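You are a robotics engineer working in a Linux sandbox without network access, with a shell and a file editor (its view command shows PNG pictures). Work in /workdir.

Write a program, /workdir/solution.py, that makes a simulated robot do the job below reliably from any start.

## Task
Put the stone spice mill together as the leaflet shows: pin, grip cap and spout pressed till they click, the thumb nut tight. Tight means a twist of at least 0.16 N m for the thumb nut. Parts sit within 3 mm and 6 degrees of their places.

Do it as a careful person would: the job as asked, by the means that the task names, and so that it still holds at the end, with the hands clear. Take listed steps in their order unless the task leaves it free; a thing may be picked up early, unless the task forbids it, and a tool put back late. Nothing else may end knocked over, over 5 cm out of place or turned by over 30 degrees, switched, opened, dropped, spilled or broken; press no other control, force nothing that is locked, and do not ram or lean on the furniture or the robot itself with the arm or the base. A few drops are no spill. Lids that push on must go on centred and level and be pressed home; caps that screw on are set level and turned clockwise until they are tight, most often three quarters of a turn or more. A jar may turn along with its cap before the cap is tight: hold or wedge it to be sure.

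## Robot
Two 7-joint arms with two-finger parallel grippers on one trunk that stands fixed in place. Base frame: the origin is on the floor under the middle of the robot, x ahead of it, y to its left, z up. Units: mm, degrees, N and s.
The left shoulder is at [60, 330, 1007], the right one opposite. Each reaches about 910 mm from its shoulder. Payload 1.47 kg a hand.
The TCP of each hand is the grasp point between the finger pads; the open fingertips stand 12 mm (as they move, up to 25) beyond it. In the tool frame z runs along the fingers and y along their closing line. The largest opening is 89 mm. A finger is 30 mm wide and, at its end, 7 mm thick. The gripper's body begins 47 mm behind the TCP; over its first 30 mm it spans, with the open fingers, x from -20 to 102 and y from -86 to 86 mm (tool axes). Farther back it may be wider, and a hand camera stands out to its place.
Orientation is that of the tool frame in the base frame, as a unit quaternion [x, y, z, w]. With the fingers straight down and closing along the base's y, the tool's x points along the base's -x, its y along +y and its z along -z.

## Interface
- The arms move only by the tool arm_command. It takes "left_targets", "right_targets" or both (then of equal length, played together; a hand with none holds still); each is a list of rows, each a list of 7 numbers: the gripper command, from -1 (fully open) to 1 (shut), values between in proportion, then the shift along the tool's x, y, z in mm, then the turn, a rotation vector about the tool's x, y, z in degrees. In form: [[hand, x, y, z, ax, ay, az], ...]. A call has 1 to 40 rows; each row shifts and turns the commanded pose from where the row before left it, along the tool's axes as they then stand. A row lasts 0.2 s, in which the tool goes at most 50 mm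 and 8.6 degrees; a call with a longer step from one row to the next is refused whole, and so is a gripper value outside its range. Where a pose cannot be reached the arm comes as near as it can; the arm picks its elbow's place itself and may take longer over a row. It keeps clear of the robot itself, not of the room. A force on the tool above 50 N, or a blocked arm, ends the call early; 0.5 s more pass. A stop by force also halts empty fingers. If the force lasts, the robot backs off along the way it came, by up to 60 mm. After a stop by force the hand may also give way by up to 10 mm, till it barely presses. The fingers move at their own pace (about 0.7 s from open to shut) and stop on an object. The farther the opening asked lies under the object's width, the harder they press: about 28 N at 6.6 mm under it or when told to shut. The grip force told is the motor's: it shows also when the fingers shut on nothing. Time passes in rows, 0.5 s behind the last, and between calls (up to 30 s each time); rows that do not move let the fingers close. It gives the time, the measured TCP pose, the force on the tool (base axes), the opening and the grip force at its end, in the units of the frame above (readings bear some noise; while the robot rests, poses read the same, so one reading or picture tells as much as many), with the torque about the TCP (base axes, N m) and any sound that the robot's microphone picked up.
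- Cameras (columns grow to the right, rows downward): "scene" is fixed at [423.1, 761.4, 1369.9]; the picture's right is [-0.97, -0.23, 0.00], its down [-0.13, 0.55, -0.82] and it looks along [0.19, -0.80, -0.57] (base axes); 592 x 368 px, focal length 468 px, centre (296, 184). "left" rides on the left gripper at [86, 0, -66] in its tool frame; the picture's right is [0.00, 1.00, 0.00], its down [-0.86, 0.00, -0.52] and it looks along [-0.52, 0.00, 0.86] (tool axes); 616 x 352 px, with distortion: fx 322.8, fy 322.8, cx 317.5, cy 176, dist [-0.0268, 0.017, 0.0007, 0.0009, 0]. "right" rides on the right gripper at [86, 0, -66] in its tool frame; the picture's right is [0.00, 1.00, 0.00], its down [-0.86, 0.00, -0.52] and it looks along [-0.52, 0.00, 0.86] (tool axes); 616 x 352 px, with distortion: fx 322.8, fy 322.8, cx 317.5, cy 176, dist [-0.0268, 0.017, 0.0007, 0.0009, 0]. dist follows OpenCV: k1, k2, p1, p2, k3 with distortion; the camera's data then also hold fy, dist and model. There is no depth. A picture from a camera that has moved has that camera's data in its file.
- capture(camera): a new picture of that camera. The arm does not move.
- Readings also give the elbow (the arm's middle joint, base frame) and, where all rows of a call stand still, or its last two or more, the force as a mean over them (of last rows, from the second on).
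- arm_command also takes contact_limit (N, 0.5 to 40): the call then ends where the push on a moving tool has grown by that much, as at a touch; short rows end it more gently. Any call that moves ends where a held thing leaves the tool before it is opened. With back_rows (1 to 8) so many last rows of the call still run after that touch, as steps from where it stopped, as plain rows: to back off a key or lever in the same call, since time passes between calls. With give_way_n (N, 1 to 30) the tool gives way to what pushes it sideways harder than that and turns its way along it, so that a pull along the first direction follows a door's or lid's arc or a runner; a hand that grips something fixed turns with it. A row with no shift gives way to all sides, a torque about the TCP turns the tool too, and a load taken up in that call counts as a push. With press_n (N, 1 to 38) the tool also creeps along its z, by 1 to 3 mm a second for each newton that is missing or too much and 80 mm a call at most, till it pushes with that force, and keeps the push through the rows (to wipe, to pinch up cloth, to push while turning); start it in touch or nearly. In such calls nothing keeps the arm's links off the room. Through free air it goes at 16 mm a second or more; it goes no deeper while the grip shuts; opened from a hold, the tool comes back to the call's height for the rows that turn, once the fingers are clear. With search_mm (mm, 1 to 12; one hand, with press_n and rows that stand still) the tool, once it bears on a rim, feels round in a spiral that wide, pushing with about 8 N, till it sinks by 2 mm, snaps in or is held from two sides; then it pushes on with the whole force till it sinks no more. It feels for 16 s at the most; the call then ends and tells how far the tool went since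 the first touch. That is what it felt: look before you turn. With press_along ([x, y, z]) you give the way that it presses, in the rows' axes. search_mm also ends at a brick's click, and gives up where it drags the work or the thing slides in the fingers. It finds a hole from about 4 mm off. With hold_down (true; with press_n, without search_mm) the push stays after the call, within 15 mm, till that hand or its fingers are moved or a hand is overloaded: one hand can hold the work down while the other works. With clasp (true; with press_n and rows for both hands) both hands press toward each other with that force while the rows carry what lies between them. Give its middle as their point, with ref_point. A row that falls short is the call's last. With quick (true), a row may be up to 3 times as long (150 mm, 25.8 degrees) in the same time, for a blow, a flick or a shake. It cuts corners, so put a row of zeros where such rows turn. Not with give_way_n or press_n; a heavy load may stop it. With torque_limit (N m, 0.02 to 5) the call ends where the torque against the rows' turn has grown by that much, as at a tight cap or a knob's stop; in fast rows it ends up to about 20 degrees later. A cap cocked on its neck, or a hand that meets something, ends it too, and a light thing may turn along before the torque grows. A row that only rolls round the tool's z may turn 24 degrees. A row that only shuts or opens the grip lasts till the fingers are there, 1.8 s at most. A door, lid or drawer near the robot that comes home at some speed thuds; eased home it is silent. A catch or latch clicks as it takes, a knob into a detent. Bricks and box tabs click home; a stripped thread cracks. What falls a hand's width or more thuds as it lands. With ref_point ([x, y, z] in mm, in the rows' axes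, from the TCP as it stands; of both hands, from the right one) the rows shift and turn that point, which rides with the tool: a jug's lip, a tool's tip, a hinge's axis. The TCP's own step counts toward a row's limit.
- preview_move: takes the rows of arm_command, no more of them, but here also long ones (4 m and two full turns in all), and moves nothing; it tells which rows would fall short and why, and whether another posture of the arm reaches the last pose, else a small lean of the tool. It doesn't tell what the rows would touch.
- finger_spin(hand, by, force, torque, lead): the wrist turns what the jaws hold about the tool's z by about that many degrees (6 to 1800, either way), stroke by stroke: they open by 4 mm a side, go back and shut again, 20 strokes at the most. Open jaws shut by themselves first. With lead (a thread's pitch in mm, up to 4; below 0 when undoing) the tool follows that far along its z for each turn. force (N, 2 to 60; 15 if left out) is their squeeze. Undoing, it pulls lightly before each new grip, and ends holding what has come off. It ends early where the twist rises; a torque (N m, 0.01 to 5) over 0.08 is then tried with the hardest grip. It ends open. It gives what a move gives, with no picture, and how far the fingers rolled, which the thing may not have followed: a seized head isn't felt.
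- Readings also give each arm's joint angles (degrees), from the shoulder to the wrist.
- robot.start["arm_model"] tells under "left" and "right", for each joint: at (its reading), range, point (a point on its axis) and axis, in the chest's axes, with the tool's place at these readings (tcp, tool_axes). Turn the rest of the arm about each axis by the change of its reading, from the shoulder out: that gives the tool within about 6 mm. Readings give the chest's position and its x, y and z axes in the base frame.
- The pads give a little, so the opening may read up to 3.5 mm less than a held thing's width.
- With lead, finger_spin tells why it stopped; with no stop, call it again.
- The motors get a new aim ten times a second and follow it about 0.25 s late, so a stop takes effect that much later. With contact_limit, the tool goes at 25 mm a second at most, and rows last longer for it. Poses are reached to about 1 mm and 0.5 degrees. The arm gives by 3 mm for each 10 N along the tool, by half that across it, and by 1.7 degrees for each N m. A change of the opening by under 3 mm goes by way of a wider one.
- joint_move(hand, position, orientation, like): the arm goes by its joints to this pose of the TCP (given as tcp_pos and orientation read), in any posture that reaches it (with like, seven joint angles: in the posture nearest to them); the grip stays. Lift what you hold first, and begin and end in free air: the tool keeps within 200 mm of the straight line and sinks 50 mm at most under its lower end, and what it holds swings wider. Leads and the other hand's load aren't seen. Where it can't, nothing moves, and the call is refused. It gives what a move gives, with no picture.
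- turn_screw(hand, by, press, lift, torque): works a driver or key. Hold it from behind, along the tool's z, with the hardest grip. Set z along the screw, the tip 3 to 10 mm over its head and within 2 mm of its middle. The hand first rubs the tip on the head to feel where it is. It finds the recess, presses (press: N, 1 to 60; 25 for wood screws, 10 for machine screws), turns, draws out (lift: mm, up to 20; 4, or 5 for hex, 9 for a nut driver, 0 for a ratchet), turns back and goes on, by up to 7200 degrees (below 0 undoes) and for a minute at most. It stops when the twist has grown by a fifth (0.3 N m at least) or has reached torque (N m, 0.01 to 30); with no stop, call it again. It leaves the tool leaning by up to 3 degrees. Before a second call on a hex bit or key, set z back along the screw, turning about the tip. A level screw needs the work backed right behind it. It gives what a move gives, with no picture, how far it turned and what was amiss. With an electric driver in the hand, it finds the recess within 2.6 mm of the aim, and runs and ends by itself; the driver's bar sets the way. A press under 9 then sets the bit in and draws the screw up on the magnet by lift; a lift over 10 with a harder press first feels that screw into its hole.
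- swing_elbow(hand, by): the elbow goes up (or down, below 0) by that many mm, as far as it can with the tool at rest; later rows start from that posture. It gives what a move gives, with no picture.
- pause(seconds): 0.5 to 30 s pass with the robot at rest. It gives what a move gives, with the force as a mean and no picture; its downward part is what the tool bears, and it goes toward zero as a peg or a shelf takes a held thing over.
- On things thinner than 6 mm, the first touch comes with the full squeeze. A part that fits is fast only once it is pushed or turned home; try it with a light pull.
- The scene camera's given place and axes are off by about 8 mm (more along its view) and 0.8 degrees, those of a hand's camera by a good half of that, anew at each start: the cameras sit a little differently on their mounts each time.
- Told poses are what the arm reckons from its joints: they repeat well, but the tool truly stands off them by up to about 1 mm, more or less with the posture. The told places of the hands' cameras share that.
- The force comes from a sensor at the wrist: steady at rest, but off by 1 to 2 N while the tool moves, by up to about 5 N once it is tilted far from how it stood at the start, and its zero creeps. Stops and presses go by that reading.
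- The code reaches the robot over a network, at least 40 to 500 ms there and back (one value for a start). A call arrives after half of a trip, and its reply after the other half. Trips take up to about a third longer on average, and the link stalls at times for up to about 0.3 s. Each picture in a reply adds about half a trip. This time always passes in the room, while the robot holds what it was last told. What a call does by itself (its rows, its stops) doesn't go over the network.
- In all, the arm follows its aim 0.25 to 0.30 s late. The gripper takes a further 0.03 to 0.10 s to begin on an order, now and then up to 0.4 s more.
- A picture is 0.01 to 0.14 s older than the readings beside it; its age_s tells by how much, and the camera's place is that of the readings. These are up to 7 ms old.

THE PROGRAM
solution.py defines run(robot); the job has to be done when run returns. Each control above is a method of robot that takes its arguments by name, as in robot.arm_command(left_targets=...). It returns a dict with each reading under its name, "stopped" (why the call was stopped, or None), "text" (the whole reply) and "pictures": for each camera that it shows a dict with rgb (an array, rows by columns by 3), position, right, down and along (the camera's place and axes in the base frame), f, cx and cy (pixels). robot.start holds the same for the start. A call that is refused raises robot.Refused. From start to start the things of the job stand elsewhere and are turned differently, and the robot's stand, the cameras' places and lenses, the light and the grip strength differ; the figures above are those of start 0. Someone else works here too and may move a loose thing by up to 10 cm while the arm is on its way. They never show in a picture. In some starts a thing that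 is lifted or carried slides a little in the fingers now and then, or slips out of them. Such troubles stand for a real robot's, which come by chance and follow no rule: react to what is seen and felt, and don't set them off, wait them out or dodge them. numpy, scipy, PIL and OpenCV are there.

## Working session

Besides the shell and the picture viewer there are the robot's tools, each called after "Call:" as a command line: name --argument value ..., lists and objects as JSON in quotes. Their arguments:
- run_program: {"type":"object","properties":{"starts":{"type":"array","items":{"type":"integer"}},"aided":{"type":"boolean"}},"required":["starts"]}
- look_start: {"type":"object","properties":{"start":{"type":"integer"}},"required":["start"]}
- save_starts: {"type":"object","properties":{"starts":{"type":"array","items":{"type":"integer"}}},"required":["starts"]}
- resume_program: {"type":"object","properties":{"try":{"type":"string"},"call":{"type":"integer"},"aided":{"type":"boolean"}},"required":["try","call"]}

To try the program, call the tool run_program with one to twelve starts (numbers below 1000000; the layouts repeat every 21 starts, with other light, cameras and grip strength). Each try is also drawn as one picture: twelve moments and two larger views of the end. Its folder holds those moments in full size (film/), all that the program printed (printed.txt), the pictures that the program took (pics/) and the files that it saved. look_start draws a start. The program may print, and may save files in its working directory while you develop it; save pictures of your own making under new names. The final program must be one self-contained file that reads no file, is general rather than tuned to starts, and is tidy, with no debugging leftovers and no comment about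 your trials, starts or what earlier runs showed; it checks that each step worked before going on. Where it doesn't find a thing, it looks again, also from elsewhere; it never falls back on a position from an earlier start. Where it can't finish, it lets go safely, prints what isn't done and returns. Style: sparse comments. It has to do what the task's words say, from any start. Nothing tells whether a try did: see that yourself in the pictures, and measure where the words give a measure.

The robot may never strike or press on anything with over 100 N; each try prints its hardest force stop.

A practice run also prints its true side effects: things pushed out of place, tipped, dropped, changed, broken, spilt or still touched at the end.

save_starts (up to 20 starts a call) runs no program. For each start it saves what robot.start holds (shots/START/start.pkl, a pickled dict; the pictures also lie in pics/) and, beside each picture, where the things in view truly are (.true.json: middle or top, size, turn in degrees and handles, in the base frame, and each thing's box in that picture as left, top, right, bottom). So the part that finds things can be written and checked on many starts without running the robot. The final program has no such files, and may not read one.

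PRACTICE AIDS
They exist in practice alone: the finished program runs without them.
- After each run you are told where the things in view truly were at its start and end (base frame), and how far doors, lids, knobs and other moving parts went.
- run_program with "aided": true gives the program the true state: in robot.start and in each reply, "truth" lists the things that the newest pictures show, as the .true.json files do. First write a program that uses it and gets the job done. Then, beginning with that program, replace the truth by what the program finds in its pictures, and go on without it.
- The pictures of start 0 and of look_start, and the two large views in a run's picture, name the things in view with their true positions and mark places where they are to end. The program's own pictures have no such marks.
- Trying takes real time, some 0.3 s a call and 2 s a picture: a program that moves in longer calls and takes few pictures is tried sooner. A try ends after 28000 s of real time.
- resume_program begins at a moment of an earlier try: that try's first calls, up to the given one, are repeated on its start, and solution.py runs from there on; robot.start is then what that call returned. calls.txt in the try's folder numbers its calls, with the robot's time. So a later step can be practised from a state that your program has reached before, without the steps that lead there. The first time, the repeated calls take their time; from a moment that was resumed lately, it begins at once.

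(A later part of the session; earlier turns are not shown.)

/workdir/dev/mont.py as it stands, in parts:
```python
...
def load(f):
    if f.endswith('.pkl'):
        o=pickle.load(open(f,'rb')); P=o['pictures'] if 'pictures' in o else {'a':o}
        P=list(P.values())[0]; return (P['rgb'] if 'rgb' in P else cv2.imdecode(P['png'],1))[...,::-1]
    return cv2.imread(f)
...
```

Call:
run_program --starts '[0,1,3,4,5,8,9,10,12,13,15,19]' --aided true

```text
start 0: the program ran to its end; ended at 119 s after 50 calls; force stops 0; side effects: none; picture: runs/011_start0/film.png
truly, at the start (base frame, mm): spice mill base middle [702.0, 44.0, 782.0], turned -90.0 degrees; top millstone middle [710.0, 286.0, 778.0], turned -61.0 degrees; brass spacer middle [597.0, 203.0, 738.0], turned -29.0 degrees; drive bar middle [597.0, 285.0, 740.0], turned -95.0 degrees; steel washer middle [720.0, -215.0, 745.0], turned -90.0 degrees; leather washer middle [655.0, -215.0, 745.0], turned -90.0 degrees; mill grip middle [557.0, 272.0, 757.0], turned -90.0 degrees; flour cup middle [866.0, -224.0, 748.0], turned 73.0 degrees; flour sieve middle [691.0, -140.0, 740.0], turned -67.0 degrees; pivot pin middle [790.0, -215.0, 773.0], turned 180.0 degrees; thumb nut middle [559.0, -160.0, 739.0], turned -78.0 degrees; grip cap middle [579.0, -41.0, 739.0], turned -124.0 degrees; flour spout middle [574.0, -238.0, 739.0], turned 33.0 degrees; kulfi stick middle [556.0, 464.0, 798.0], turned -90.0 degrees; parts rest middle [715.0, -215.0, 743.0], turned 180.0 degrees; kulfi stick middle [556.0, 500.0, 798.0], turned -90.0 degrees
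truly, at the end (base frame, mm): spice mill base middle [702.0, 44.0, 782.0], turned -90.0 degrees; top millstone middle [710.0, 286.0, 778.0], turned -61.0 degrees; brass spacer middle [597.0, 203.0, 738.0], turned -29.0 degrees; drive bar middle [597.0, 285.0, 740.0], turned -95.0 degrees; steel washer middle [720.0, -215.0, 745.0], turned -90.0 degrees; leather washer middle [655.0, -215.0, 745.0], turned -90.0 degrees; mill grip middle [557.0, 272.0, 757.0], turned -90.0 degrees; flour cup middle [866.0, -224.0, 748.0], turned 73.0 degrees; flour sieve middle [691.0, -140.0, 740.0], turned -67.0 degrees; pivot pin middle [790.0, -215.0, 773.0], turned 180.0 degrees; thumb nut middle [559.0, -160.0, 739.0], turned -78.0 degrees; grip cap middle [579.0, -41.0, 739.0], turned -124.0 degrees; flour spout middle [574.0, -238.0, 739.0], turned 33.0 degrees

start 1: the program ran to its end; ended at 133 s after 72 calls; force stops 0; side effects: none; picture: runs/011_start1/film.png
truly, at the start (base frame, mm): spice mill base middle [690.0, -43.0, 782.0], turned -90.0 degrees; top millstone middle [760.0, 185.0, 778.0], turned -70.0 degrees; brass spacer middle [613.0, 194.0, 738.0], turned 64.0 degrees; drive bar middle [568.0, -25.0, 740.0], turned 112.0 degrees; steel washer middle [697.0, -338.0, 745.0], turned -94.0 degrees; leather washer middle [632.0, -334.0, 745.0], turned -94.0 degrees; mill grip middle [808.0, -80.0, 757.0], turned 95.0 degrees; flour cup middle [591.0, -220.0, 748.0], turned -126.0 degrees; flour sieve middle [686.0, -237.0, 740.0], turned 29.0 degrees; pivot pin middle [767.0, -342.0, 773.0], turned 176.0 degrees; thumb nut middle [563.0, -98.0, 739.0], turned 150.0 degrees; grip cap middle [602.0, 113.0, 739.0], turned -176.0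 degrees; flour spout middle [540.0, -303.0, 739.0], turned 42.0 degrees
truly, at the end (base frame, mm): spice mill base middle [690.0, -43.0, 782.0], turned -90.0 degrees; top millstone middle [760.0, 185.0, 778.0], turned -70.0 degrees; brass spacer middle [613.0, 194.0, 738.0], turned 64.0 degrees; drive bar middle [568.0, -25.0, 740.0], turned 112.0 degrees; steel washer middle [697.0, -338.0, 745.0], turned -94.0 degrees; leather washer middle [632.0, -334.0, 745.0], turned -94.0 degrees; mill grip middle [808.0, -80.0, 757.0], turned 95.0 degrees; flour cup middle [591.0, -220.0, 748.0], turned -126.0 degrees; flour sieve middle [686.0, -237.0, 740.0], turned 29.0 degrees; pivot pin middle [767.0, -342.0, 773.0], turned 176.0 degrees; thumb nut middle [563.0, -98.0, 739.0], turned 150.0 degrees; grip cap middle [602.0, 113.0, 739.0], turned -176.0 degrees; flour spout middle [690.0, -98.0, 821.0], turned -90.0 degrees; spice mill leaflet middle [944.0, -43.0, 863.0], turned -90.0 degrees; parts rest middle [692.0, -338.0, 743.0], turned 176.0 degrees; green mould lid middle [665.0, 375.0, 739.0], turned 180.0 degrees

start 3: the program ran to its end; ended at 122 s after 69 calls; force stops 0; side effects: none; picture: runs/011_start3/film.png
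truly, at the start (base frame, mm): spice mill base middle [715.0, 66.0, 782.0], turned -129.0 degrees; top millstone middle [891.0, 225.0, 778.0], turned -128.0 degrees; brass spacer middle [679.0, 264.0, 738.0], turned -68.0 degrees; drive bar middle [779.0, 267.0, 740.0], turned -143.0 degrees; steel washer middle [518.0, -138.0, 745.0], turned -134.0 degrees; leather washer middle [471.0, -93.0, 745.0], turned -134.0 degrees; mill grip middle [563.0, 118.0, 757.0], turned 168.0 degrees; flour cup middle [562.0, -57.0, 748.0], turned -103.0 degrees; flour sieve middle [496.0, 80.0, 740.0], turned 120.0 degrees; pivot pin middle [568.0, -187.0, 773.0], turned 136.0 degrees; thumb nut middle [583.0, 177.0, 739.0], turned -146.0 degrees; grip cap middle [801.0, 360.0, 739.0], turned 145.0 degrees; flour spout middle [681.0, -236.0, 739.0], turned -148.0 degrees; parts rest middle [514.0, -135.0, 743.0], turned 136.0 degrees
truly, at the end (base frame, mm): spice mill base middle [715.0, 66.0, 782.0], turned -129.0 degrees; top millstone middle [891.0, 225.0, 778.0], turned -128.0 degrees; brass spacer middle [679.0, 264.0, 738.0], turned -68.0 degrees; drive bar middle [779.0, 267.0, 740.0], turned -143.0 degrees; steel washer middle [518.0, -138.0, 745.0], turned -134.0 degrees; leather washer middle [471.0, -93.0, 745.0], turned -134.0 degrees; mill grip middle [563.0, 118.0, 757.0], turned 168.0 degrees; flour cup middle [562.0, -57.0, 748.0], turned -103.0 degrees; flour sieve middle [496.0, 80.0, 740.0], turned 120.0 degrees; pivot pin middle [568.0, -187.0, 773.0], turned 136.0 degrees; thumb nut middle [583.0, 177.0, 739.0], turned -146.0 degrees; grip cap middle [801.0, 360.0, 739.0], turned 145.0 degrees; flour spout middle [680.0, 22.0, 821.0], turned -129.0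 degrees; spice mill leaflet middle [902.0, -86.0, 863.0], turned -133.0 degrees; parts rest middle [514.0, -135.0, 743.0], turned 136.0 degrees

start 4: the program ran to its end; ended at 100 s after 50 calls; force stops 0; side effects: none; picture: runs/011_start4/film.png
truly, at the start (base frame, mm): spice mill base middle [734.0, -6.0, 782.0], turned -91.0 degrees; top millstone middle [737.0, 297.0, 778.0], turned 139.0 degrees; brass spacer middle [662.0, 151.0, 738.0], turned 62.0 degrees; drive bar middle [594.0, 346.0, 740.0], turned 180.0 degrees; steel washer middle [669.0, -277.0, 745.0], turned -96.0 degrees; leather washer middle [604.0, -270.0, 745.0], turned -96.0 degrees; mill grip middle [606.0, 131.0, 757.0], turned 53.0 degrees; flour cup middle [547.0, 60.0, 748.0], turned 19.0 degrees; flour sieve middle [566.0, -94.0, 740.0], turned -77.0 degrees; pivot pin middle [739.0, -285.0, 773.0], turned 174.0 degrees; thumb nut middle [523.0, -210.0, 739.0], turned -9.0 degrees; grip cap middle [622.0, 219.0, 739.0], turned 117.0 degrees; flour spout middle [593.0, -182.0, 739.0], turned -11.0 degrees; kulfi stick middle [556.0, 414.0, 798.0], turned -90.0 degrees; kulfi stick middle [556.0, 450.0, 798.0], turned -90.0 degrees; kulfi stick middle [556.0, 486.0, 798.0], turned -90.0 degrees
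truly, at the end (base frame, mm): spice mill base middle [734.0, -6.0, 782.0], turned -91.0 degrees; top millstone middle [737.0, 297.0, 778.0], turned 139.0 degrees; brass spacer middle [662.0, 151.0, 738.0], turned 62.0 degrees; drive bar middle [594.0, 346.0, 740.0], turned 180.0 degrees; steel washer middle [669.0, -277.0, 745.0], turned -96.0 degrees; leather washer middle [604.0, -270.0, 745.0], turned -96.0 degrees; mill grip middle [606.0, 131.0, 757.0], turned 53.0 degrees; flour cup middle [547.0, 60.0, 748.0], turned 19.0 degrees; flour sieve middle [566.0, -94.0, 740.0], turned -77.0 degrees; pivot pin middle [739.0, -285.0, 773.0], turned 174.0 degrees; thumb nut middle [523.0, -210.0, 739.0], turned -9.0 degrees; grip cap middle [622.0, 219.0, 739.0], turned 117.0 degrees; flour spout middle [593.0, -182.0, 739.0], turned -11.0 degrees; kulfi stick middle [556.0, 414.0, 798.0], turned -90.0 degrees; kulfi stick middle [556.0, 450.0, 798.0], turned -90.0 degrees; stick holder middle [554.0, 525.0, 744.0], turned -90.0 degrees

start 5: the program ran to its end; ended at 107 s after 52 calls; force stops 0; side effects: none; picture: runs/011_start5/film.png
truly, at the start (base frame, mm): spice mill base middle [714.0, 62.0, 782.0], turned -89.0 degrees; top millstone middle [757.0, 280.0, 778.0], turned -77.0 degrees; brass spacer middle [551.0, 249.0, 738.0], turned -170.0 degrees; drive bar middle [553.0, 137.0, 740.0], turned -45.0 degrees; steel washer middle [743.0, -217.0, 745.0], turned -89.0 degrees; leather washer middle [678.0, -219.0, 745.0], turned -89.0 degrees; mill grip middle [606.0, 291.0, 757.0], turned 33.0 degrees; flour cup middle [786.0, -128.0, 748.0], turned -123.0 degrees; flour sieve middle [680.0, -121.0, 740.0], turned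 53.0 degrees; pivot pin middle [813.0, -215.0, 773.0], turned -179.0 degrees; thumb nut middle [544.0, 1.0, 739.0], turned -26.0 degrees; grip cap middle [537.0, 304.0, 739.0], turned -24.0 degrees; flour spout middle [547.0, -75.0, 739.0], turned -12.0 degrees; kulfi stick middle [556.0, 464.0, 798.0], turned -90.0 degrees; kulfi stick middle [556.0, 500.0, 798.0], turned -90.0 degrees; parts rest middle [738.0, -217.0, 743.0], turned -179.0 degrees
truly, at the end (base frame, mm): spice mill base middle [714.0, 62.0, 782.0], turned -89.0 degrees; top millstone middle [757.0, 280.0, 778.0], turned -77.0 degrees; brass spacer middle [551.0, 249.0, 738.0], turned -170.0 degrees; drive bar middle [553.0, 137.0, 740.0], turned -45.0 degrees; steel washer middle [743.0, -217.0, 745.0], turned -89.0 degrees; leather washer middle [678.0, -219.0, 745.0], turned -89.0 degrees; mill grip middle [606.0, 291.0, 757.0], turned 33.0 degrees; flour cup middle [786.0, -128.0, 748.0], turned -123.0 degrees; flour sieve middle [680.0, -121.0, 740.0], turned 53.0 degrees; pivot pin middle [813.0, -215.0, 773.0], turned -179.0 degrees; thumb nut middle [544.0, 1.0, 739.0], turned -26.0 degrees; grip cap middle [537.0, 304.0, 739.0], turned -24.0 degrees; flour spout middle [547.0, -75.0, 739.0], turned -12.0 degrees

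start 8: the program ran to its end; ended at 102 s after 52 calls; force stops 0; side effects: none; picture: runs/011_start8/film.png
truly, at the start (base frame, mm): spice mill base middle [675.0, 4.0, 782.0], turned 10.0 degrees; top millstone middle [760.0, 235.0, 778.0], turned -70.0 degrees; brass spacer middle [618.0, 285.0, 738.0], turned -66.0 degrees; drive bar middle [595.0, 149.0, 740.0], turned 157.0 degrees; steel washer middle [720.0, -265.0, 745.0], turned -90.0 degrees; leather washer middle [655.0, -265.0, 745.0], turned -90.0 degrees; mill grip middle [631.0, 235.0, 757.0], turned 117.0 degrees; flour cup middle [671.0, -162.0, 748.0], turned -45.0 degrees; flour sieve middle [895.0, -270.0, 740.0], turned -56.0 degrees; pivot pin middle [790.0, -265.0, 773.0], turned 180.0 degrees; thumb nut middle [731.0, -316.0, 739.0], turned 166.0 degrees; grip cap middle [526.0, 232.0, 739.0], turned -87.0 degrees; flour spout middle [538.0, -185.0, 739.0], turned -41.0 degrees
truly, at the end (base frame, mm): spice mill base middle [675.0, 4.0, 782.0], turned 10.0 degrees; top millstone middle [760.0, 235.0, 778.0], turned -70.0 degrees; brass spacer middle [618.0, 285.0, 738.0], turned -66.0 degrees; drive bar middle [595.0, 149.0, 740.0], turned 157.0 degrees; steel washer middle [720.0, -265.0, 745.0], turned -90.0 degrees; leather washer middle [655.0, -265.0, 745.0], turned -90.0 degrees; mill grip middle [631.0, 235.0, 757.0], turned 117.0 degrees; flour cup middle [671.0, -162.0, 748.0], turned -45.0 degrees; flour sieve middle [895.0, -270.0, 740.0], turned -56.0 degrees; pivot pin middle [790.0, -265.0, 773.0], turned 180.0 degrees; thumb nut middle [731.0, -316.0, 739.0], turned 166.0 degrees; grip cap middle [526.0, 232.0, 739.0], turned -87.0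 degrees; flour spout middle [538.0, -185.0, 739.0], turned -41.0 degrees

start 9: the program ran to its end; ended at 127 s after 65 calls; force stops 0; side effects: none; picture: runs/011_start9/film.png
truly, at the start (base frame, mm): spice mill base middle [685.0, 59.0, 782.0], turned -90.0 degrees; top millstone middle [721.0, 295.0, 778.0], turned -67.0 degrees; brass spacer middle [567.0, 210.0, 738.0], turned 11.0 degrees; drive bar middle [607.0, 311.0, 740.0], turned -72.0 degrees; steel washer middle [720.0, -230.0, 745.0], turned -93.0 degrees; leather washer middle [655.0, -226.0, 745.0], turned -93.0 degrees; mill grip middle [534.0, 163.0, 757.0], turned 97.0 degrees; flour cup middle [869.0, -211.0, 748.0], turned -72.0 degrees; flour sieve middle [728.0, -129.0, 740.0], turned -70.0 degrees; pivot pin middle [790.0, -233.0, 773.0], turned 177.0 degrees; thumb nut middle [543.0, -30.0, 739.0], turned -108.0 degrees; grip cap middle [554.0, 293.0, 739.0], turned 10.0 degrees; flour spout middle [552.0, -160.0, 739.0], turned 100.0 degrees; kulfi stick middle [556.0, 464.0, 798.0], turned -90.0 degrees; kulfi stick middle [556.0, 500.0, 798.0], turned -90.0 degrees
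truly, at the end (base frame, mm): spice mill base middle [685.0, 59.0, 782.0], turned -90.0 degrees; top millstone middle [721.0, 295.0, 778.0], turned -67.0 degrees; brass spacer middle [567.0, 210.0, 738.0], turned 11.0 degrees; drive bar middle [607.0, 311.0, 740.0], turned -72.0 degrees; steel washer middle [720.0, -230.0, 745.0], turned -93.0 degrees; leather washer middle [655.0, -226.0, 745.0], turned -93.0 degrees; mill grip middle [534.0, 163.0, 757.0], turned 97.0 degrees; flour cup middle [869.0, -211.0, 748.0], turned -72.0 degrees; flour sieve middle [728.0, -129.0, 740.0], turned -70.0 degrees; pivot pin middle [790.0, -233.0, 773.0], turned 177.0 degrees; thumb nut middle [543.0, -30.0, 739.0], turned -108.0 degrees; flour spout middle [685.0, 4.0, 821.0], turned -90.0 degrees; spice mill leaflet middle [928.0, 70.0, 863.0], turned -86.0 degrees; parts rest middle [715.0, -229.0, 743.0], turned 177.0 degrees; kulfi stick middle [556.0, 464.0, 798.0], turned -90.0 degrees; kulfi stick middle [556.0, 500.0, 798.0], turned -90.0 degrees

start 10: the program ran to its end; ended at 147 s after 76 calls; force stops 0; side effects: none; picture: runs/011_start10/film.png
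truly, at the start (base frame, mm): spice mill base middle [690.0, 7.0, 782.0], turned -90.0 degrees; top millstone middle [738.0, 234.0, 778.0], turned -63.0 degrees; brass spacer middle [817.0, 36.0, 738.0], turned 120.0 degrees; drive bar middle [558.0, 292.0, 740.0], turned -114.0 degrees; steel washer middle [628.0, -250.0, 745.0], turned -98.0 degrees; leather washer middle [563.0, -241.0, 745.0], turned -98.0 degrees; mill grip middle [599.0, 194.0, 757.0], turned -164.0 degrees; flour cup middle [798.0, -236.0, 748.0], turned 80.0 degrees; flour sieve middle [531.0, -75.0, 740.0], turned 6.0 degrees; pivot pin middle [697.0, -260.0, 773.0], turned 172.0 degrees; thumb nut middle [808.0, -171.0, 739.0], turned 6.0 degrees; grip cap middle [552.0, 167.0, 739.0], turned -90.0 degrees; flour spout middle [712.0, -164.0, 739.0], turned -53.0 degrees; parts rest middle [623.0, -250.0, 743.0], turned 172.0 degrees; kulfi stick middle [556.0, 414.0, 798.0], turned -90.0 degrees
truly, at the end (base frame, mm): spice mill base middle [690.0, 7.0, 782.0], turned -90.0 degrees; top millstone middle [738.0, 234.0, 778.0], turned -63.0 degrees; brass spacer middle [817.0, 36.0, 738.0], turned 120.0 degrees; drive bar middle [558.0, 292.0, 740.0], turned -114.0 degrees; steel washer middle [628.0, -250.0, 745.0], turned -98.0 degrees; leather washer middle [563.0, -241.0, 745.0], turned -98.0 degrees; mill grip middle [599.0, 194.0, 757.0], turned -164.0 degrees; flour cup middle [798.0, -236.0, 748.0], turned 80.0 degrees; flour sieve middle [531.0, -75.0, 740.0], turned 6.0 degrees; thumb nut middle [808.0, -171.0, 739.0], turned 6.0 degrees; grip cap middle [552.0, 167.0, 739.0], turned -90.0 degrees; flour spout middle [690.0, -48.0, 822.0], turned -90.0 degrees; parts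 rest middle [623.0, -250.0, 743.0], turned 172.0 degrees; spice mill leaflet middle [944.0, 7.0, 863.0], turned -90.0 degrees; kulfi stick middle [556.0, 414.0, 798.0], turned -90.0 degrees; green mould lid middle [665.0, 425.0, 739.0], turned 180.0 degrees

start 12: the program ran to its end; ended at 139 s after 70 calls; force stops 0; side effects: none; picture: runs/011_start12/film.png
truly, at the start (base frame, mm): spice mill base middle [699.0, 44.0, 782.0], turned -92.0 degrees; top millstone middle [709.0, 260.0, 778.0], turned -87.0 degrees; brass spacer middle [539.0, 148.0, 738.0], turned 146.0 degrees; drive bar middle [527.0, 336.0, 740.0], turned 101.0 degrees; steel washer middle [750.0, -223.0, 745.0], turned -85.0 degrees; leather washer middle [685.0, -228.0, 745.0], turned -85.0 degrees; mill grip middle [601.0, 237.0, 757.0], turned -104.0 degrees; flour cup middle [771.0, -138.0, 748.0], turned -17.0 degrees; flour sieve middle [670.0, -150.0, 740.0], turned -90.0 degrees; pivot pin middle [820.0, -217.0, 773.0], turned -175.0 degrees; thumb nut middle [543.0, 99.0, 739.0], turned -158.0 degrees; grip cap middle [546.0, -25.0, 739.0], turned 66.0 degrees; flour spout middle [587.0, -140.0, 739.0], turned 144.0 degrees; kulfi stick middle [556.0, 464.0, 798.0], turned -90.0 degrees; kulfi stick middle [556.0, 500.0, 798.0], turned -90.0 degrees; kulfi stick middle [556.0, 536.0, 798.0], turned -90.0 degrees
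truly, at the end (base frame, mm): spice mill base middle [699.0, 44.0, 782.0], turned -92.0 degrees; top millstone middle [709.0, 260.0, 778.0], turned -87.0 degrees; brass spacer middle [539.0, 148.0, 738.0], turned 146.0 degrees; drive bar middle [527.0, 336.0, 740.0], turned 101.0 degrees; steel washer middle [750.0, -223.0, 745.0], turned -85.0 degrees; mill grip middle [601.0, 237.0, 757.0], turned -104.0 degrees; flour cup middle [771.0, -138.0, 748.0], turned -17.0 degrees; flour sieve middle [670.0, -150.0, 740.0], turned -90.0 degrees; pivot pin middle [820.0, -217.0, 773.0], turned -175.0 degrees; thumb nut middle [543.0, 99.0, 739.0], turned -158.0 degrees; grip cap middle [546.0, -25.0, 739.0], turned 66.0 degrees; flour spout middle [697.0, -11.0, 822.0], turned -92.0 degrees; spice mill leaflet middle [928.0, 48.0, 863.0], turned -89.0 degrees; parts rest middle [745.0, -223.0, 743.0], turned -175.0 degrees; kulfi stick middle [556.0, 464.0, 798.0], turned -90.0 degrees; kulfi stick middle [556.0, 500.0, 798.0], turned -90.0 degrees

start 13: the program ran to its end; ended at 119 s after 56 calls; force stops 0; side effects: none; picture: runs/011_start13/film.png
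truly, at the start (base frame, mm): spice mill base middle [702.0, 69.0, 782.0], turned 92.0 degrees; top millstone middle [801.0, 361.0, 778.0], turned 76.0 degrees; brass spacer middle [517.0, -75.0, 738.0], turned 123.0 degrees; drive bar middle [667.0, 260.0, 740.0], turned -84.0 degrees; steel washer middle [752.0, -212.0, 745.0], turned -94.0 degrees; leather washer middle [687.0, -208.0, 745.0], turned -94.0 degrees; mill grip middle [768.0, 248.0, 757.0], turned 97.0 degrees; flour cup middle [692.0, -115.0, 748.0], turned -64.0 degrees; flour sieve middle [578.0, -145.0, 740.0], turned -57.0 degrees; pivot pin middle [822.0, -217.0, 773.0], turned 176.0 degrees; thumb nut middle [567.0, 0.0, 739.0], turned -178.0 degrees; grip cap middle [529.0, 50.0, 739.0], turned 63.0 degrees; flour spout middle [597.0, 248.0, 739.0], turned -151.0 degrees; kulfi stick middle [556.0, 464.0, 798.0], turned -90.0 degrees; kulfi stick middle [556.0, 500.0, 798.0], turned -90.0 degrees; kulfi stick middle [556.0, 536.0, 798.0], turned -90.0 degrees
truly, at the end (base frame, mm): spice mill base middle [702.0, 69.0, 782.0], turned 92.0 degrees; top millstone middle [801.0, 361.0, 778.0], turned 76.0 degrees; brass spacer middle [517.0, -75.0, 738.0], turned 123.0 degrees; drive bar middle [667.0, 260.0, 740.0], turned -84.0 degrees; steel washer middle [752.0, -212.0, 745.0], turned -94.0 degrees; leather washer middle [687.0, -208.0, 745.0], turned -94.0 degrees; mill grip middle [768.0, 248.0, 757.0], turned 97.0 degrees; flour cup middle [692.0, -115.0, 748.0], turned -64.0 degrees; flour sieve middle [578.0, -145.0, 740.0], turned -57.0 degrees; pivot pin middle [822.0, -217.0, 773.0], turned 176.0 degrees; thumb nut middle [567.0, 0.0, 739.0], turned -178.0 degrees; grip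 cap middle [529.0, 50.0, 739.0], turned 63.0 degrees; flour spout middle [597.0, 248.0, 739.0], turned -151.0 degrees; kulfi stick middle [556.0, 464.0, 798.0], turned -90.0 degrees; kulfi stick middle [556.0, 500.0, 798.0], turned -90.0 degrees; kulfi stick middle [556.0, 536.0, 798.0], turned -90.0 degrees

start 15: the program ran to its end; ended at 147 s after 77 calls; force stops 0; side effects: none; picture: runs/011_start15/film.png
truly, at the start (base frame, mm): spice mill base middle [666.0, 66.0, 782.0], turned -141.0 degrees; top millstone middle [848.0, 237.0, 778.0], turned 142.0 degrees; brass spacer middle [591.0, 172.0, 738.0], turned -50.0 degrees; drive bar middle [668.0, 271.0, 740.0], turned -146.0 degrees; steel washer middle [472.0, -169.0, 745.0], turned -136.0 degrees; leather washer middle [427.0, -123.0, 745.0], turned -136.0 degrees; mill grip middle [628.0, 214.0, 757.0], turned 21.0 degrees; flour cup middle [489.0, -30.0, 748.0], turned 69.0 degrees; flour sieve middle [359.0, -31.0, 740.0], turned -143.0 degrees; pivot pin middle [521.0, -219.0, 773.0], turned 134.0 degrees; thumb nut middle [406.0, 12.0, 739.0], turned -55.0 degrees; grip cap middle [670.0, 350.0, 739.0], turned -25.0 degrees; flour spout middle [515.0, 141.0, 739.0], turned 159.0 degrees; parts rest middle [469.0, -166.0, 743.0], turned 134.0 degrees; spice mill leaflet middle [788.0, -118.0, 863.0], turned -135.0 degrees
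truly, at the end (base frame, mm): spice mill base middle [666.0, 66.0, 782.0], turned -141.0 degrees; top millstone middle [848.0, 237.0, 778.0], turned 142.0 degrees; brass spacer middle [591.0, 172.0, 738.0], turned -50.0 degrees; drive bar middle [668.0, 271.0, 740.0], turned -146.0 degrees; leather washer middle [427.0, -123.0, 745.0], turned -136.0 degrees; mill grip middle [628.0, 214.0, 757.0], turned 21.0 degrees; flour cup middle [489.0, -30.0, 748.0], turned 69.0 degrees; flour sieve middle [359.0, -31.0, 740.0], turned -143.0 degrees; thumb nut middle [406.0, 12.0, 739.0], turned -55.0 degrees; grip cap middle [670.0, 350.0, 739.0], turned -25.0 degrees; flour spout middle [623.0, 31.0, 822.0], turned -141.0 degrees; spice mill leaflet middle [788.0, -118.0, 863.0], turned -135.0 degrees; parts rest middle [469.0, -166.0, 743.0], turned 134.0 degrees

start 19: the program ran to its end; ended at 127 s after 72 calls; force stops 0; side effects: none; picture: runs/011_start19/film.png
truly, at the start (base frame, mm): spice mill base middle [691.0, -7.0, 782.0], turned -92.0 degrees; top millstone middle [756.0, 236.0, 778.0], turned -77.0 degrees; brass spacer middle [566.0, 192.0, 738.0], turned -61.0 degrees; drive bar middle [594.0, 298.0, 740.0], turned 69.0 degrees; steel washer middle [698.0, -278.0, 745.0], turned -97.0 degrees; leather washer middle [633.0, -270.0, 745.0], turned -97.0 degrees; mill grip middle [632.0, 238.0, 757.0], turned 74.0 degrees; flour cup middle [785.0, -199.0, 748.0], turned -75.0 degrees; flour sieve middle [539.0, 18.0, 740.0], turned 175.0 degrees; pivot pin middle [767.0, -287.0, 773.0], turned 173.0 degrees; thumb nut middle [887.0, -272.0, 739.0], turned -72.0 degrees; grip cap middle [511.0, 312.0, 739.0], turned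 -164.0 degrees; flour spout middle [546.0, -186.0, 739.0], turned -53.0 degrees; kulfi stick middle [556.0, 414.0, 798.0], turned -90.0 degrees; kulfi stick middle [556.0, 450.0, 798.0], turned -90.0 degrees; kulfi stick middle [556.0, 486.0, 798.0], turned -90.0 degrees
truly, at the end (base frame, mm): spice mill base middle [691.0, -7.0, 782.0], turned -92.0 degrees; top millstone middle [756.0, 236.0, 778.0], turned -77.0 degrees; brass spacer middle [566.0, 192.0, 738.0], turned -61.0 degrees; drive bar middle [594.0, 298.0, 740.0], turned 69.0 degrees; steel washer middle [698.0, -278.0, 745.0], turned -97.0 degrees; leather washer middle [633.0, -270.0, 745.0], turned -97.0 degrees; mill grip middle [632.0, 238.0, 757.0], turned 74.0 degrees; flour cup middle [785.0, -199.0, 748.0], turned -75.0 degrees; flour sieve middle [539.0, 18.0, 740.0], turned 175.0 degrees; thumb nut middle [887.0, -272.0, 739.0], turned -72.0 degrees; grip cap middle [511.0, 312.0, 739.0], turned -164.0 degrees; flour spout middle [690.0, -62.0, 821.0], turned -92.0 degrees; parts rest middle [693.0, -277.0, 743.0], turned 173.0 degrees; spice mill leaflet middle [944.0, 7.0, 863.0], turned -90.0 degrees; kulfi stick middle [556.0, 414.0, 798.0], turned -90.0 degrees; stick holder middle [554.0, 525.0, 744.0], turned -90.0 degrees
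```

```bash
cd /workdir; for d in runs/011_start*; do echo == $d $(ls $d/*.pkl | wc -l) $(stat -c %y $d/solution.py | cut -c12-19) $(stat -c %y $d/trace.txt | cut -c12-19); grep -E "^(down|search|press|in|done|lifted)" $d/log.txt | sed 's/the right tool went since the first touch//; s/stopped in row . (right hand): //' | cut -c1-170; done
```

```text
== runs/011_start0 23 21:15:18 21:17:38
== runs/011_start1 31 21:16:04 21:18:45
lifted 38.0 [-0.1 -0.3 -1.1] [ 0.06 -0.04  0.  ] [([540.0, -303.0, 769.0], [760.0, 778.0], 42.0, 0)] [ 540.2 -302.6  760.3] []
down [ 1.3 -0.6 10.7] [-0.3  0.3  0.6] ['the force on the tool changed by as much as was asked; the ']
search [ 0.  -0.1  0.9] [-0.7  0.6  0.6] [': [-0.6, -0.3, -2.2]', 'heard: snap', 'it sank and bears again, or is held from two sides; the com']
in [([690.0, -98.0, 821.0], [812.0, 830.0], -90.0, 0)]
done [([690.0, -98.0, 821.0], [812.0, 830.0], -90.0, 0)] []
== runs/011_start10 31 21:14:44 21:18:05
lifted 38.0 [ 0.3  0.3 -0.1] [-0.05  0.04  0.03] [([658.0, -198.0, 768.0], [759.0, 777.0], -53.0, 1)] [ 660.8 -195.4  758.9] []
down [-0.2  0.1 17.9] [ 0.3 -0.1  1.2] ['the force on the tool changed by as much as was asked; the ']
search [2.5 1.3 5.5] [-0.4 -0.5  2.1] [': [2.8, 0.9, -12.3]', 'it sank and bears again, or is held from two sides; the com']
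press 6 [2.6 1.4 5.5] [-2.4 -1.7  5.8] []
press 10 [2.7 1.5 5.4] [-5.  -2.9  9.5] []
press 15 [2.8 1.6 5.3] [-8.7 -4.7 16.2] []
in [([690.0, -48.0, 827.0], [817.0, 836.0], -90.0, 1)]
done [([690.0, -48.0, 822.0], [813.0, 831.0], -90.0, 0)] []
== runs/011_start12 28 21:16:01 21:18:44
lifted 38.0 [ 0.2 -0.2 -0.9] [0.02 0.02 0.01] [([586.0, -140.0, 769.0], [760.0, 778.0], 144.0, 0)] [ 586.7 -139.5  759.5] []
down [-0.3  1.8  9. ] [-0.2  0.5 -0.1] ['the force on the tool changed by as much as was asked; the ']
search [-0.5  3.5  9.4] [-0.9 -4.   7.9] [': [-1.5, 1.2, 0.2]']
press 6 [-0.4  3.6  9.5] [-0.1 -3.8  5.8] []
press 10 [-0.4  3.8  9.3] [-2.3 -4.6 10.6] []
press 15 [-0.3  3.8  9.1] [-5.3 -6.1 15.5] []
in [([698.0, -10.0, 829.0], [820.0, 839.0], -92.0, 2)]
done [([697.0, -11.0, 822.0], [813.0, 831.0], -92.0, 0)] []
== runs/011_start13 26 21:14:44 21:17:20
== runs/011_start15 31 21:14:44 21:18:09
lifted 38.0 [ 0.2 -0.3 -0.1] [0.06 0.04 0.01] [([514.0, 141.0, 769.0], [760.0, 778.0], 159.0, 0)] [514.6 141.1 759.8] []
down [0.6 0.7 5.9] [ 0.  -0.4  1.1] ['the force on the tool changed by as much as was asked; the ']
search [0.2 0.8 5.1] [-0.2 -0.4  1.3] [': [-1.6, -1.1, -1.3]', 'it sank and bears again, or is held from two sides; the com']
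press 6 [0.3 0.9 5. ] [-2.2 -1.9  4.9] []
press 10 [0.3 0.9 4.9] [-6.7 -4.7  9.6] []
press 15 [0.5 1.  4.8] [-10.1  -6.9  15. ] []
in [([623.0, 30.0, 826.0], [815.0, 836.0], -140.0, 4)]
done [([623.0, 31.0, 822.0], [813.0, 831.0], -141.0, 0)] []
== runs/011_start19 31 21:15:22 21:18:08
lifted 38.2 [-0.1  0.1 -0.5] [-0.02 -0.02 -0.01] [([545.0, -185.0, 769.0], [760.0, 778.0], -53.0, 0)] [ 546.4 -185.2  759.7] []
down [ 0.6 -0.4  8.3] [ 1.  -0.4  0.3] ['the force on the tool changed by as much as was asked; the ']
search [1.4 0.4 0.1] [1.5 0.2 1.8] [': [0.5, 0.4, -0.6]', 'heard: snap', 'it sank and bears again, or is held from two sides; the com']
in [([690.0, -63.0, 821.0], [812.0, 830.0], -92.0, 0)]
done [([690.0, -62.0, 821.0], [812.0, 830.0], -92.0, 0)] []
== runs/011_start3 30 21:14:43 21:17:37
lifted 38.0 [-0.1 -0.6 -0.7] [ 0.08 -0.01  0.02] [([682.0, -236.0, 769.0], [760.0, 778.0], -148.0, 0)] [ 682.  -236.3  760. ] []
down [ 1.   0.1 -0.1] [0.8 0.1 0.1] ['heard: snap', 'the force on the tool changed by as much as was asked; the ']
in [([680.0, 22.0, 821.0], [812.0, 830.0], -129.0, 0)]
done [([680.0, 22.0, 821.0], [812.0, 830.0], -129.0, 0)] []
== runs/011_start4 23 21:16:01 21:17:55
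== runs/011_start5 23 21:16:05 21:18:03
== runs/011_start8 24 21:15:19 21:17:30
== runs/011_start9 28 21:15:19 21:18:03
lifted 38.1 [ 0.1 -0.2 -0.7] [0.01 0.02 0.  ] [([552.0, -161.0, 769.0], [760.0, 778.0], 101.0, 0)] [ 552.1 -159.8  760. ] []
down [0.6 0.7 9.9] [0.4 0.1 0.7] ['the force on the tool changed by as much as was asked; the ']
search [ 1.  -1.1  0.7] [-0.2 -0.5  0.9] [': [0.2, -1.9, -8.9]', 'heard: snap', 'it sank and bears again, or is held from two sides; the com']
in [([685.0, 4.0, 821.0], [812.0, 830.0], -90.0, 0)]
done [([685.0, 4.0, 821.0], [812.0, 830.0], -90.0, 0)] []grep: runs/011_start13/log.txt: No such file or directory
grep: runs/011_start8/log.txt: No such file or directory
```

```bash
cd /workdir/dev; python3 - <<'E'
import pickle,glob,cv2,numpy as np
from off import show
def L(f):
    o=pickle.load(open(glob.glob(f)[0],'rb')); P=list(o['pictures'].values())[0]
    return cv2.imdecode(P['png'],1)[...,::-1].copy()
g=lambda im:(255*(im/255.)**.6).astype(np.uint8)
a=L('../runs/011_start0/*left_survey1.pkl'); b=L('../runs/011_start0/*left_fing45.pkl'); c=L('../runs/011_start0/*left_fing8.pkl')
z=lambda im,x0,x1:cv2.resize(g(im[200:352,x0:x1]),None,fx=3,fy=3,interpolation=cv2.INTER_CUBIC)
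top=np.hstack([z(a,60,240),z(b,170,330),z(c,240,400)])
rest=np.hstack([cv2.resize(L(f'../runs/011_start{s}/*{h}_survey1.pkl'),(750,429)) for s,h in((0,'left'),(15,'right'))])
cv2.imwrite('/tmp/m.png',np.vstack([top,rest]))
E
```

```text
(no output)
```

View /tmp/m.png

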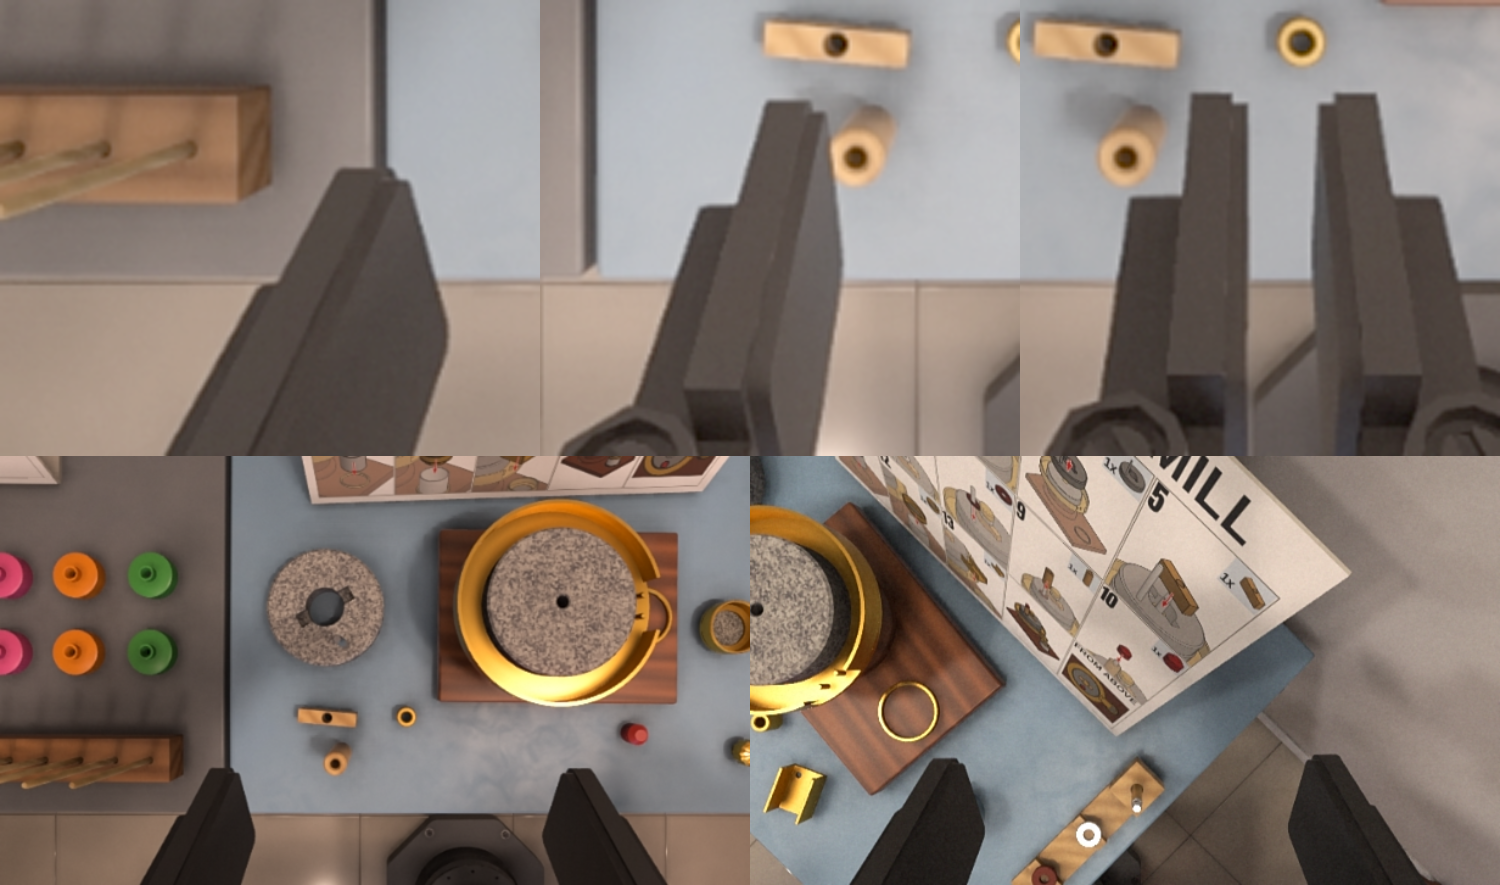

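```bash
cd /workdir/dev; cat > ba.py <<'E'
import pickle,glob,numpy as np,cv2,sys,json
from scipy.spatial.transform import Rotation as Rot
from scipy.optimize import least_squares
np.set_printoptions(precision=2,suppress=True,linewidth=160)
CAMP=np.array([86,0,-66.]); CAMR=Rot.from_matrix(np.array([[0,1,0],[-0.8563,0,-0.5165],[-0.5165,0,0.8563]]).T).as_matrix()
OUT={}
for d in sorted(glob.glob('../runs/011_start*')):
  s=int(d.split('start')[1])
  for n in ('left','right'):
    O=[pickle.load(open(f,'rb')) for f in sorted(glob.glob(f'{d}/*{n}_mill*.pkl')+glob.glob(f'{d}/*{n}_ring*.pkl'))]
    B=[[t for t in o['truth'] if t['name']=='spice mill base'][0] for o in O]
    O=[o for o,b in zip(O,B) if b['centre']==B[-1]['centre']]; b=B[-1]
    c=np.array(b['centre'][:2])-35*np.array([np.cos(np.radians(b['yaw'])),np.sin(np.radians(b['yaw']))])
    Ps=[o['pictures'][n] for o in O]; P=Ps[0]
    K=np.array([[P['f'],0,P['cx']],[0,P['fy'],P['cy']],[0,0,1]]); D=np.array(P['dist'])
    poses=[]
    for o in O:
        l=o['last'];R=Rot.from_quat(l[n+'_orientation']).as_matrix(); poses.append((R@CAMR,l[n+'_tcp_pos']+R@CAMP))
    sift=cv2.SIFT_create(contrastThreshold=0.01); F=[]
    for P,(C,p) in zip(Ps,poses):
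        g=cv2.cvtColor(cv2.imdecode(P['png'],1),cv2.COLOR_RGB2GRAY)
        k,dd=sift.detectAndCompute(g,None); uv=np.array([q.pt for q in k])-0.25
        x=cv2.undistortPoints(uv[:,None].astype(float),K,D)[:,0]
        r=np.c_[x,np.ones(len(x))]@C.T; W=p+r*((834-p[2])/r[:,2])[:,None]
        m=np.linalg.norm(W[:,:2]-c,axis=1)<55
        F.append((x[m],dd[m],W[m]))
    M=[]
    for i in range(len(F)):
        for j in range(i):
            if min(len(F[i][0]),len(F[j][0]))<15: continue
            mm=[a for a,b in cv2.BFMatcher().knnMatch(F[i][1],F[j][1],k=2) if a.distance<.75*b.distance]
            a=np.array([m.queryIdx for m in mm]);b=np.array([m.trainIdx for m in mm])
            if len(a)<15: continue
            H,ok=cv2.findHomography(F[i][0][a],F[j][0][b],cv2.RANSAC,1/323); ok=ok[:,0]>0
            if ok.sum()>12: M.append((i,j,F[i][0][a[ok]][:80],F[j][0][b[ok]][:80]))
    def res(x):
        dR=Rot.from_rotvec(np.radians(x[:3])).as_matrix(); z=834+x[6]; out=[x[6:7]*3]
        Q=[(C@dR,p+C@x[3:6]) for C,p in poses]
        for i,j,a,b in M:
            W=[]
            for k,u in ((i,a),(j,b)):
                r=np.c_[u,np.ones(len(u))]@Q[k][0].T; W.append(Q[k][1]+r*((z-Q[k][1][2])/r[:,2])[:,None])
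            out.append((W[0]-W[1])[:,:2].ravel())
        return np.concatenate(out)
    r=least_squares(res,np.zeros(7),loss='soft_l1',f_scale=.5)
    print(s,n[0],len(O),len(M),'rot',r.x[:3],'t',r.x[3:6],'dz',r.x[6].round(2),'rms',np.sqrt(np.mean(r.fun**2)).round(2),'f',round(P['f'],1),round(P['cx'],1),round(P['cy'],1))
    OUT[f'{s}{n}']=r.x[:6].tolist()
json.dump(OUT,open('ba.json','w'))
E
python3 ba.py
```

```text
0 l 7 21 rot [-0.07  0.11  0.58] t [-4.49 -5.47 -4.2 ] dz 0.78 rms 0.22 f 322.8 317.5 176.0
0 r 6 15 rot [ 0.41  0.06 -0.09] t [-0.91 -4.13 12.7 ] dz -0.06 rms 0.16 f 322.8 317.5 176.0
1 l 7 21 rot [-0.15  0.39 -0.01] t [-1.21 -1.   -0.12] dz 0.21 rms 0.18 f 322.8 317.5 176.0
1 r 9 36 rot [-0.31  0.1  -0.23] t [-3.73 -0.79  7.72] dz -0.04 rms 0.21 f 322.8 317.5 176.0
10 l 7 21 rot [ 0.24  0.47 -1.58] t [ 1.16 -2.25  2.21] dz 0.22 rms 0.21 f 322.8 317.5 176.0
10 r 9 36 rot [-0.27  0.34  0.07] t [5.97 0.97 1.1 ] dz -0.08 rms 0.19 f 322.8 317.5 176.0
12 l 7 21 rot [-0.27  0.25 -1.61] t [-0.99  0.89 -1.85] dz -0.12 rms 0.21 f 322.8 317.5 176.0
12 r 6 15 rot [0.36 0.73 0.25] t [ 3.52  2.61 11.76] dz -0.07 rms 0.25 f 322.8 317.5 176.0
13 l 9 36 rot [0.31 0.31 0.39] t [ 0.02 -2.18 -1.08] dz 0.18 rms 0.23 f 322.8 317.5 176.0
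13 r 7 21 rot [-0.94 -0.33 -1.01] t [-2.52  1.19  1.23] dz -0.14 rms 0.27 f 322.8 317.5 176.0
15 l 9 36 rot [-0.36  0.88  0.61] t [ 0.78  3.83 -0.63] dz 0.09 rms 0.3 f 322.8 317.5 176.0
15 r 7 21 rot [-0.14  0.02  0.74] t [ 0.94 -1.21  2.61] dz -0.0 rms 0.34 f 322.8 317.5 176.0
19 l 7 21 rot [-1.17  0.02 -1.69] t [3.83 2.75 5.95] dz -1.78 rms 0.3 f 322.8 317.5 176.0
19 r 9 36 rot [ 0.04  0.14 -0.21] t [-4.43  3.19 -6.25] dz 0.15 rms 0.21 f 322.8 317.5 176.0
3 l 8 28 rot [0.28 0.25 0.15] t [-1.58 -2.21  0.48] dz 0.0 rms 0.22 f 322.8 317.5 176.0
3 r 7 21 rot [-0.09  0.2  -0.22] t [0.83 1.26 2.09] dz -0.74 rms 0.22 f 322.8 317.5 176.0
4 l 7 21 rot [ 0.1   0.11 -1.37] t [-3.27 -1.78 -2.18] dz -0.92 rms 0.28 f 322.8 317.5 176.0
4 r 6 15 rot [ 0.   -0.15  0.44] t [-2.09 -2.19 -3.61] dz 0.33 rms 0.19 f 322.8 317.5 176.0
5 l 7 21 rot [ 0.16  0.21 -0.03] t [ 3.6   1.99 -3.58] dz -0.35 rms 0.26 f 322.8 317.5 176.0
5 r 6 15 rot [ 0.16 -0.14  0.04] t [ 3.98 -1.06 -3.22] dz -0.3 rms 0.29 f 322.8 317.5 176.0
8 l 7 21 rot [-0.22  0.47  0.79] t [-1.12  2.99 -0.91] dz -0.35 rms 0.23 f 322.8 317.5 176.0
8 r 7 21 rot [ 0.43 -0.51 -1.48] t [-1.95  0.39  4.03] dz -0.29 rms 0.21 f 322.8 317.5 176.0
9 l 7 21 rot [ 0.24  0.45 -3.33] t [ 1.42 -4.45  1.41] dz 0.11 rms 0.21 f 322.8 317.5 176.0
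9 r 6 15 rot [-0.83 -0.03  0.93] t [0.38 1.82 4.04] dz -0.18 rms 0.2 f 322.8 317.5 176.0
```

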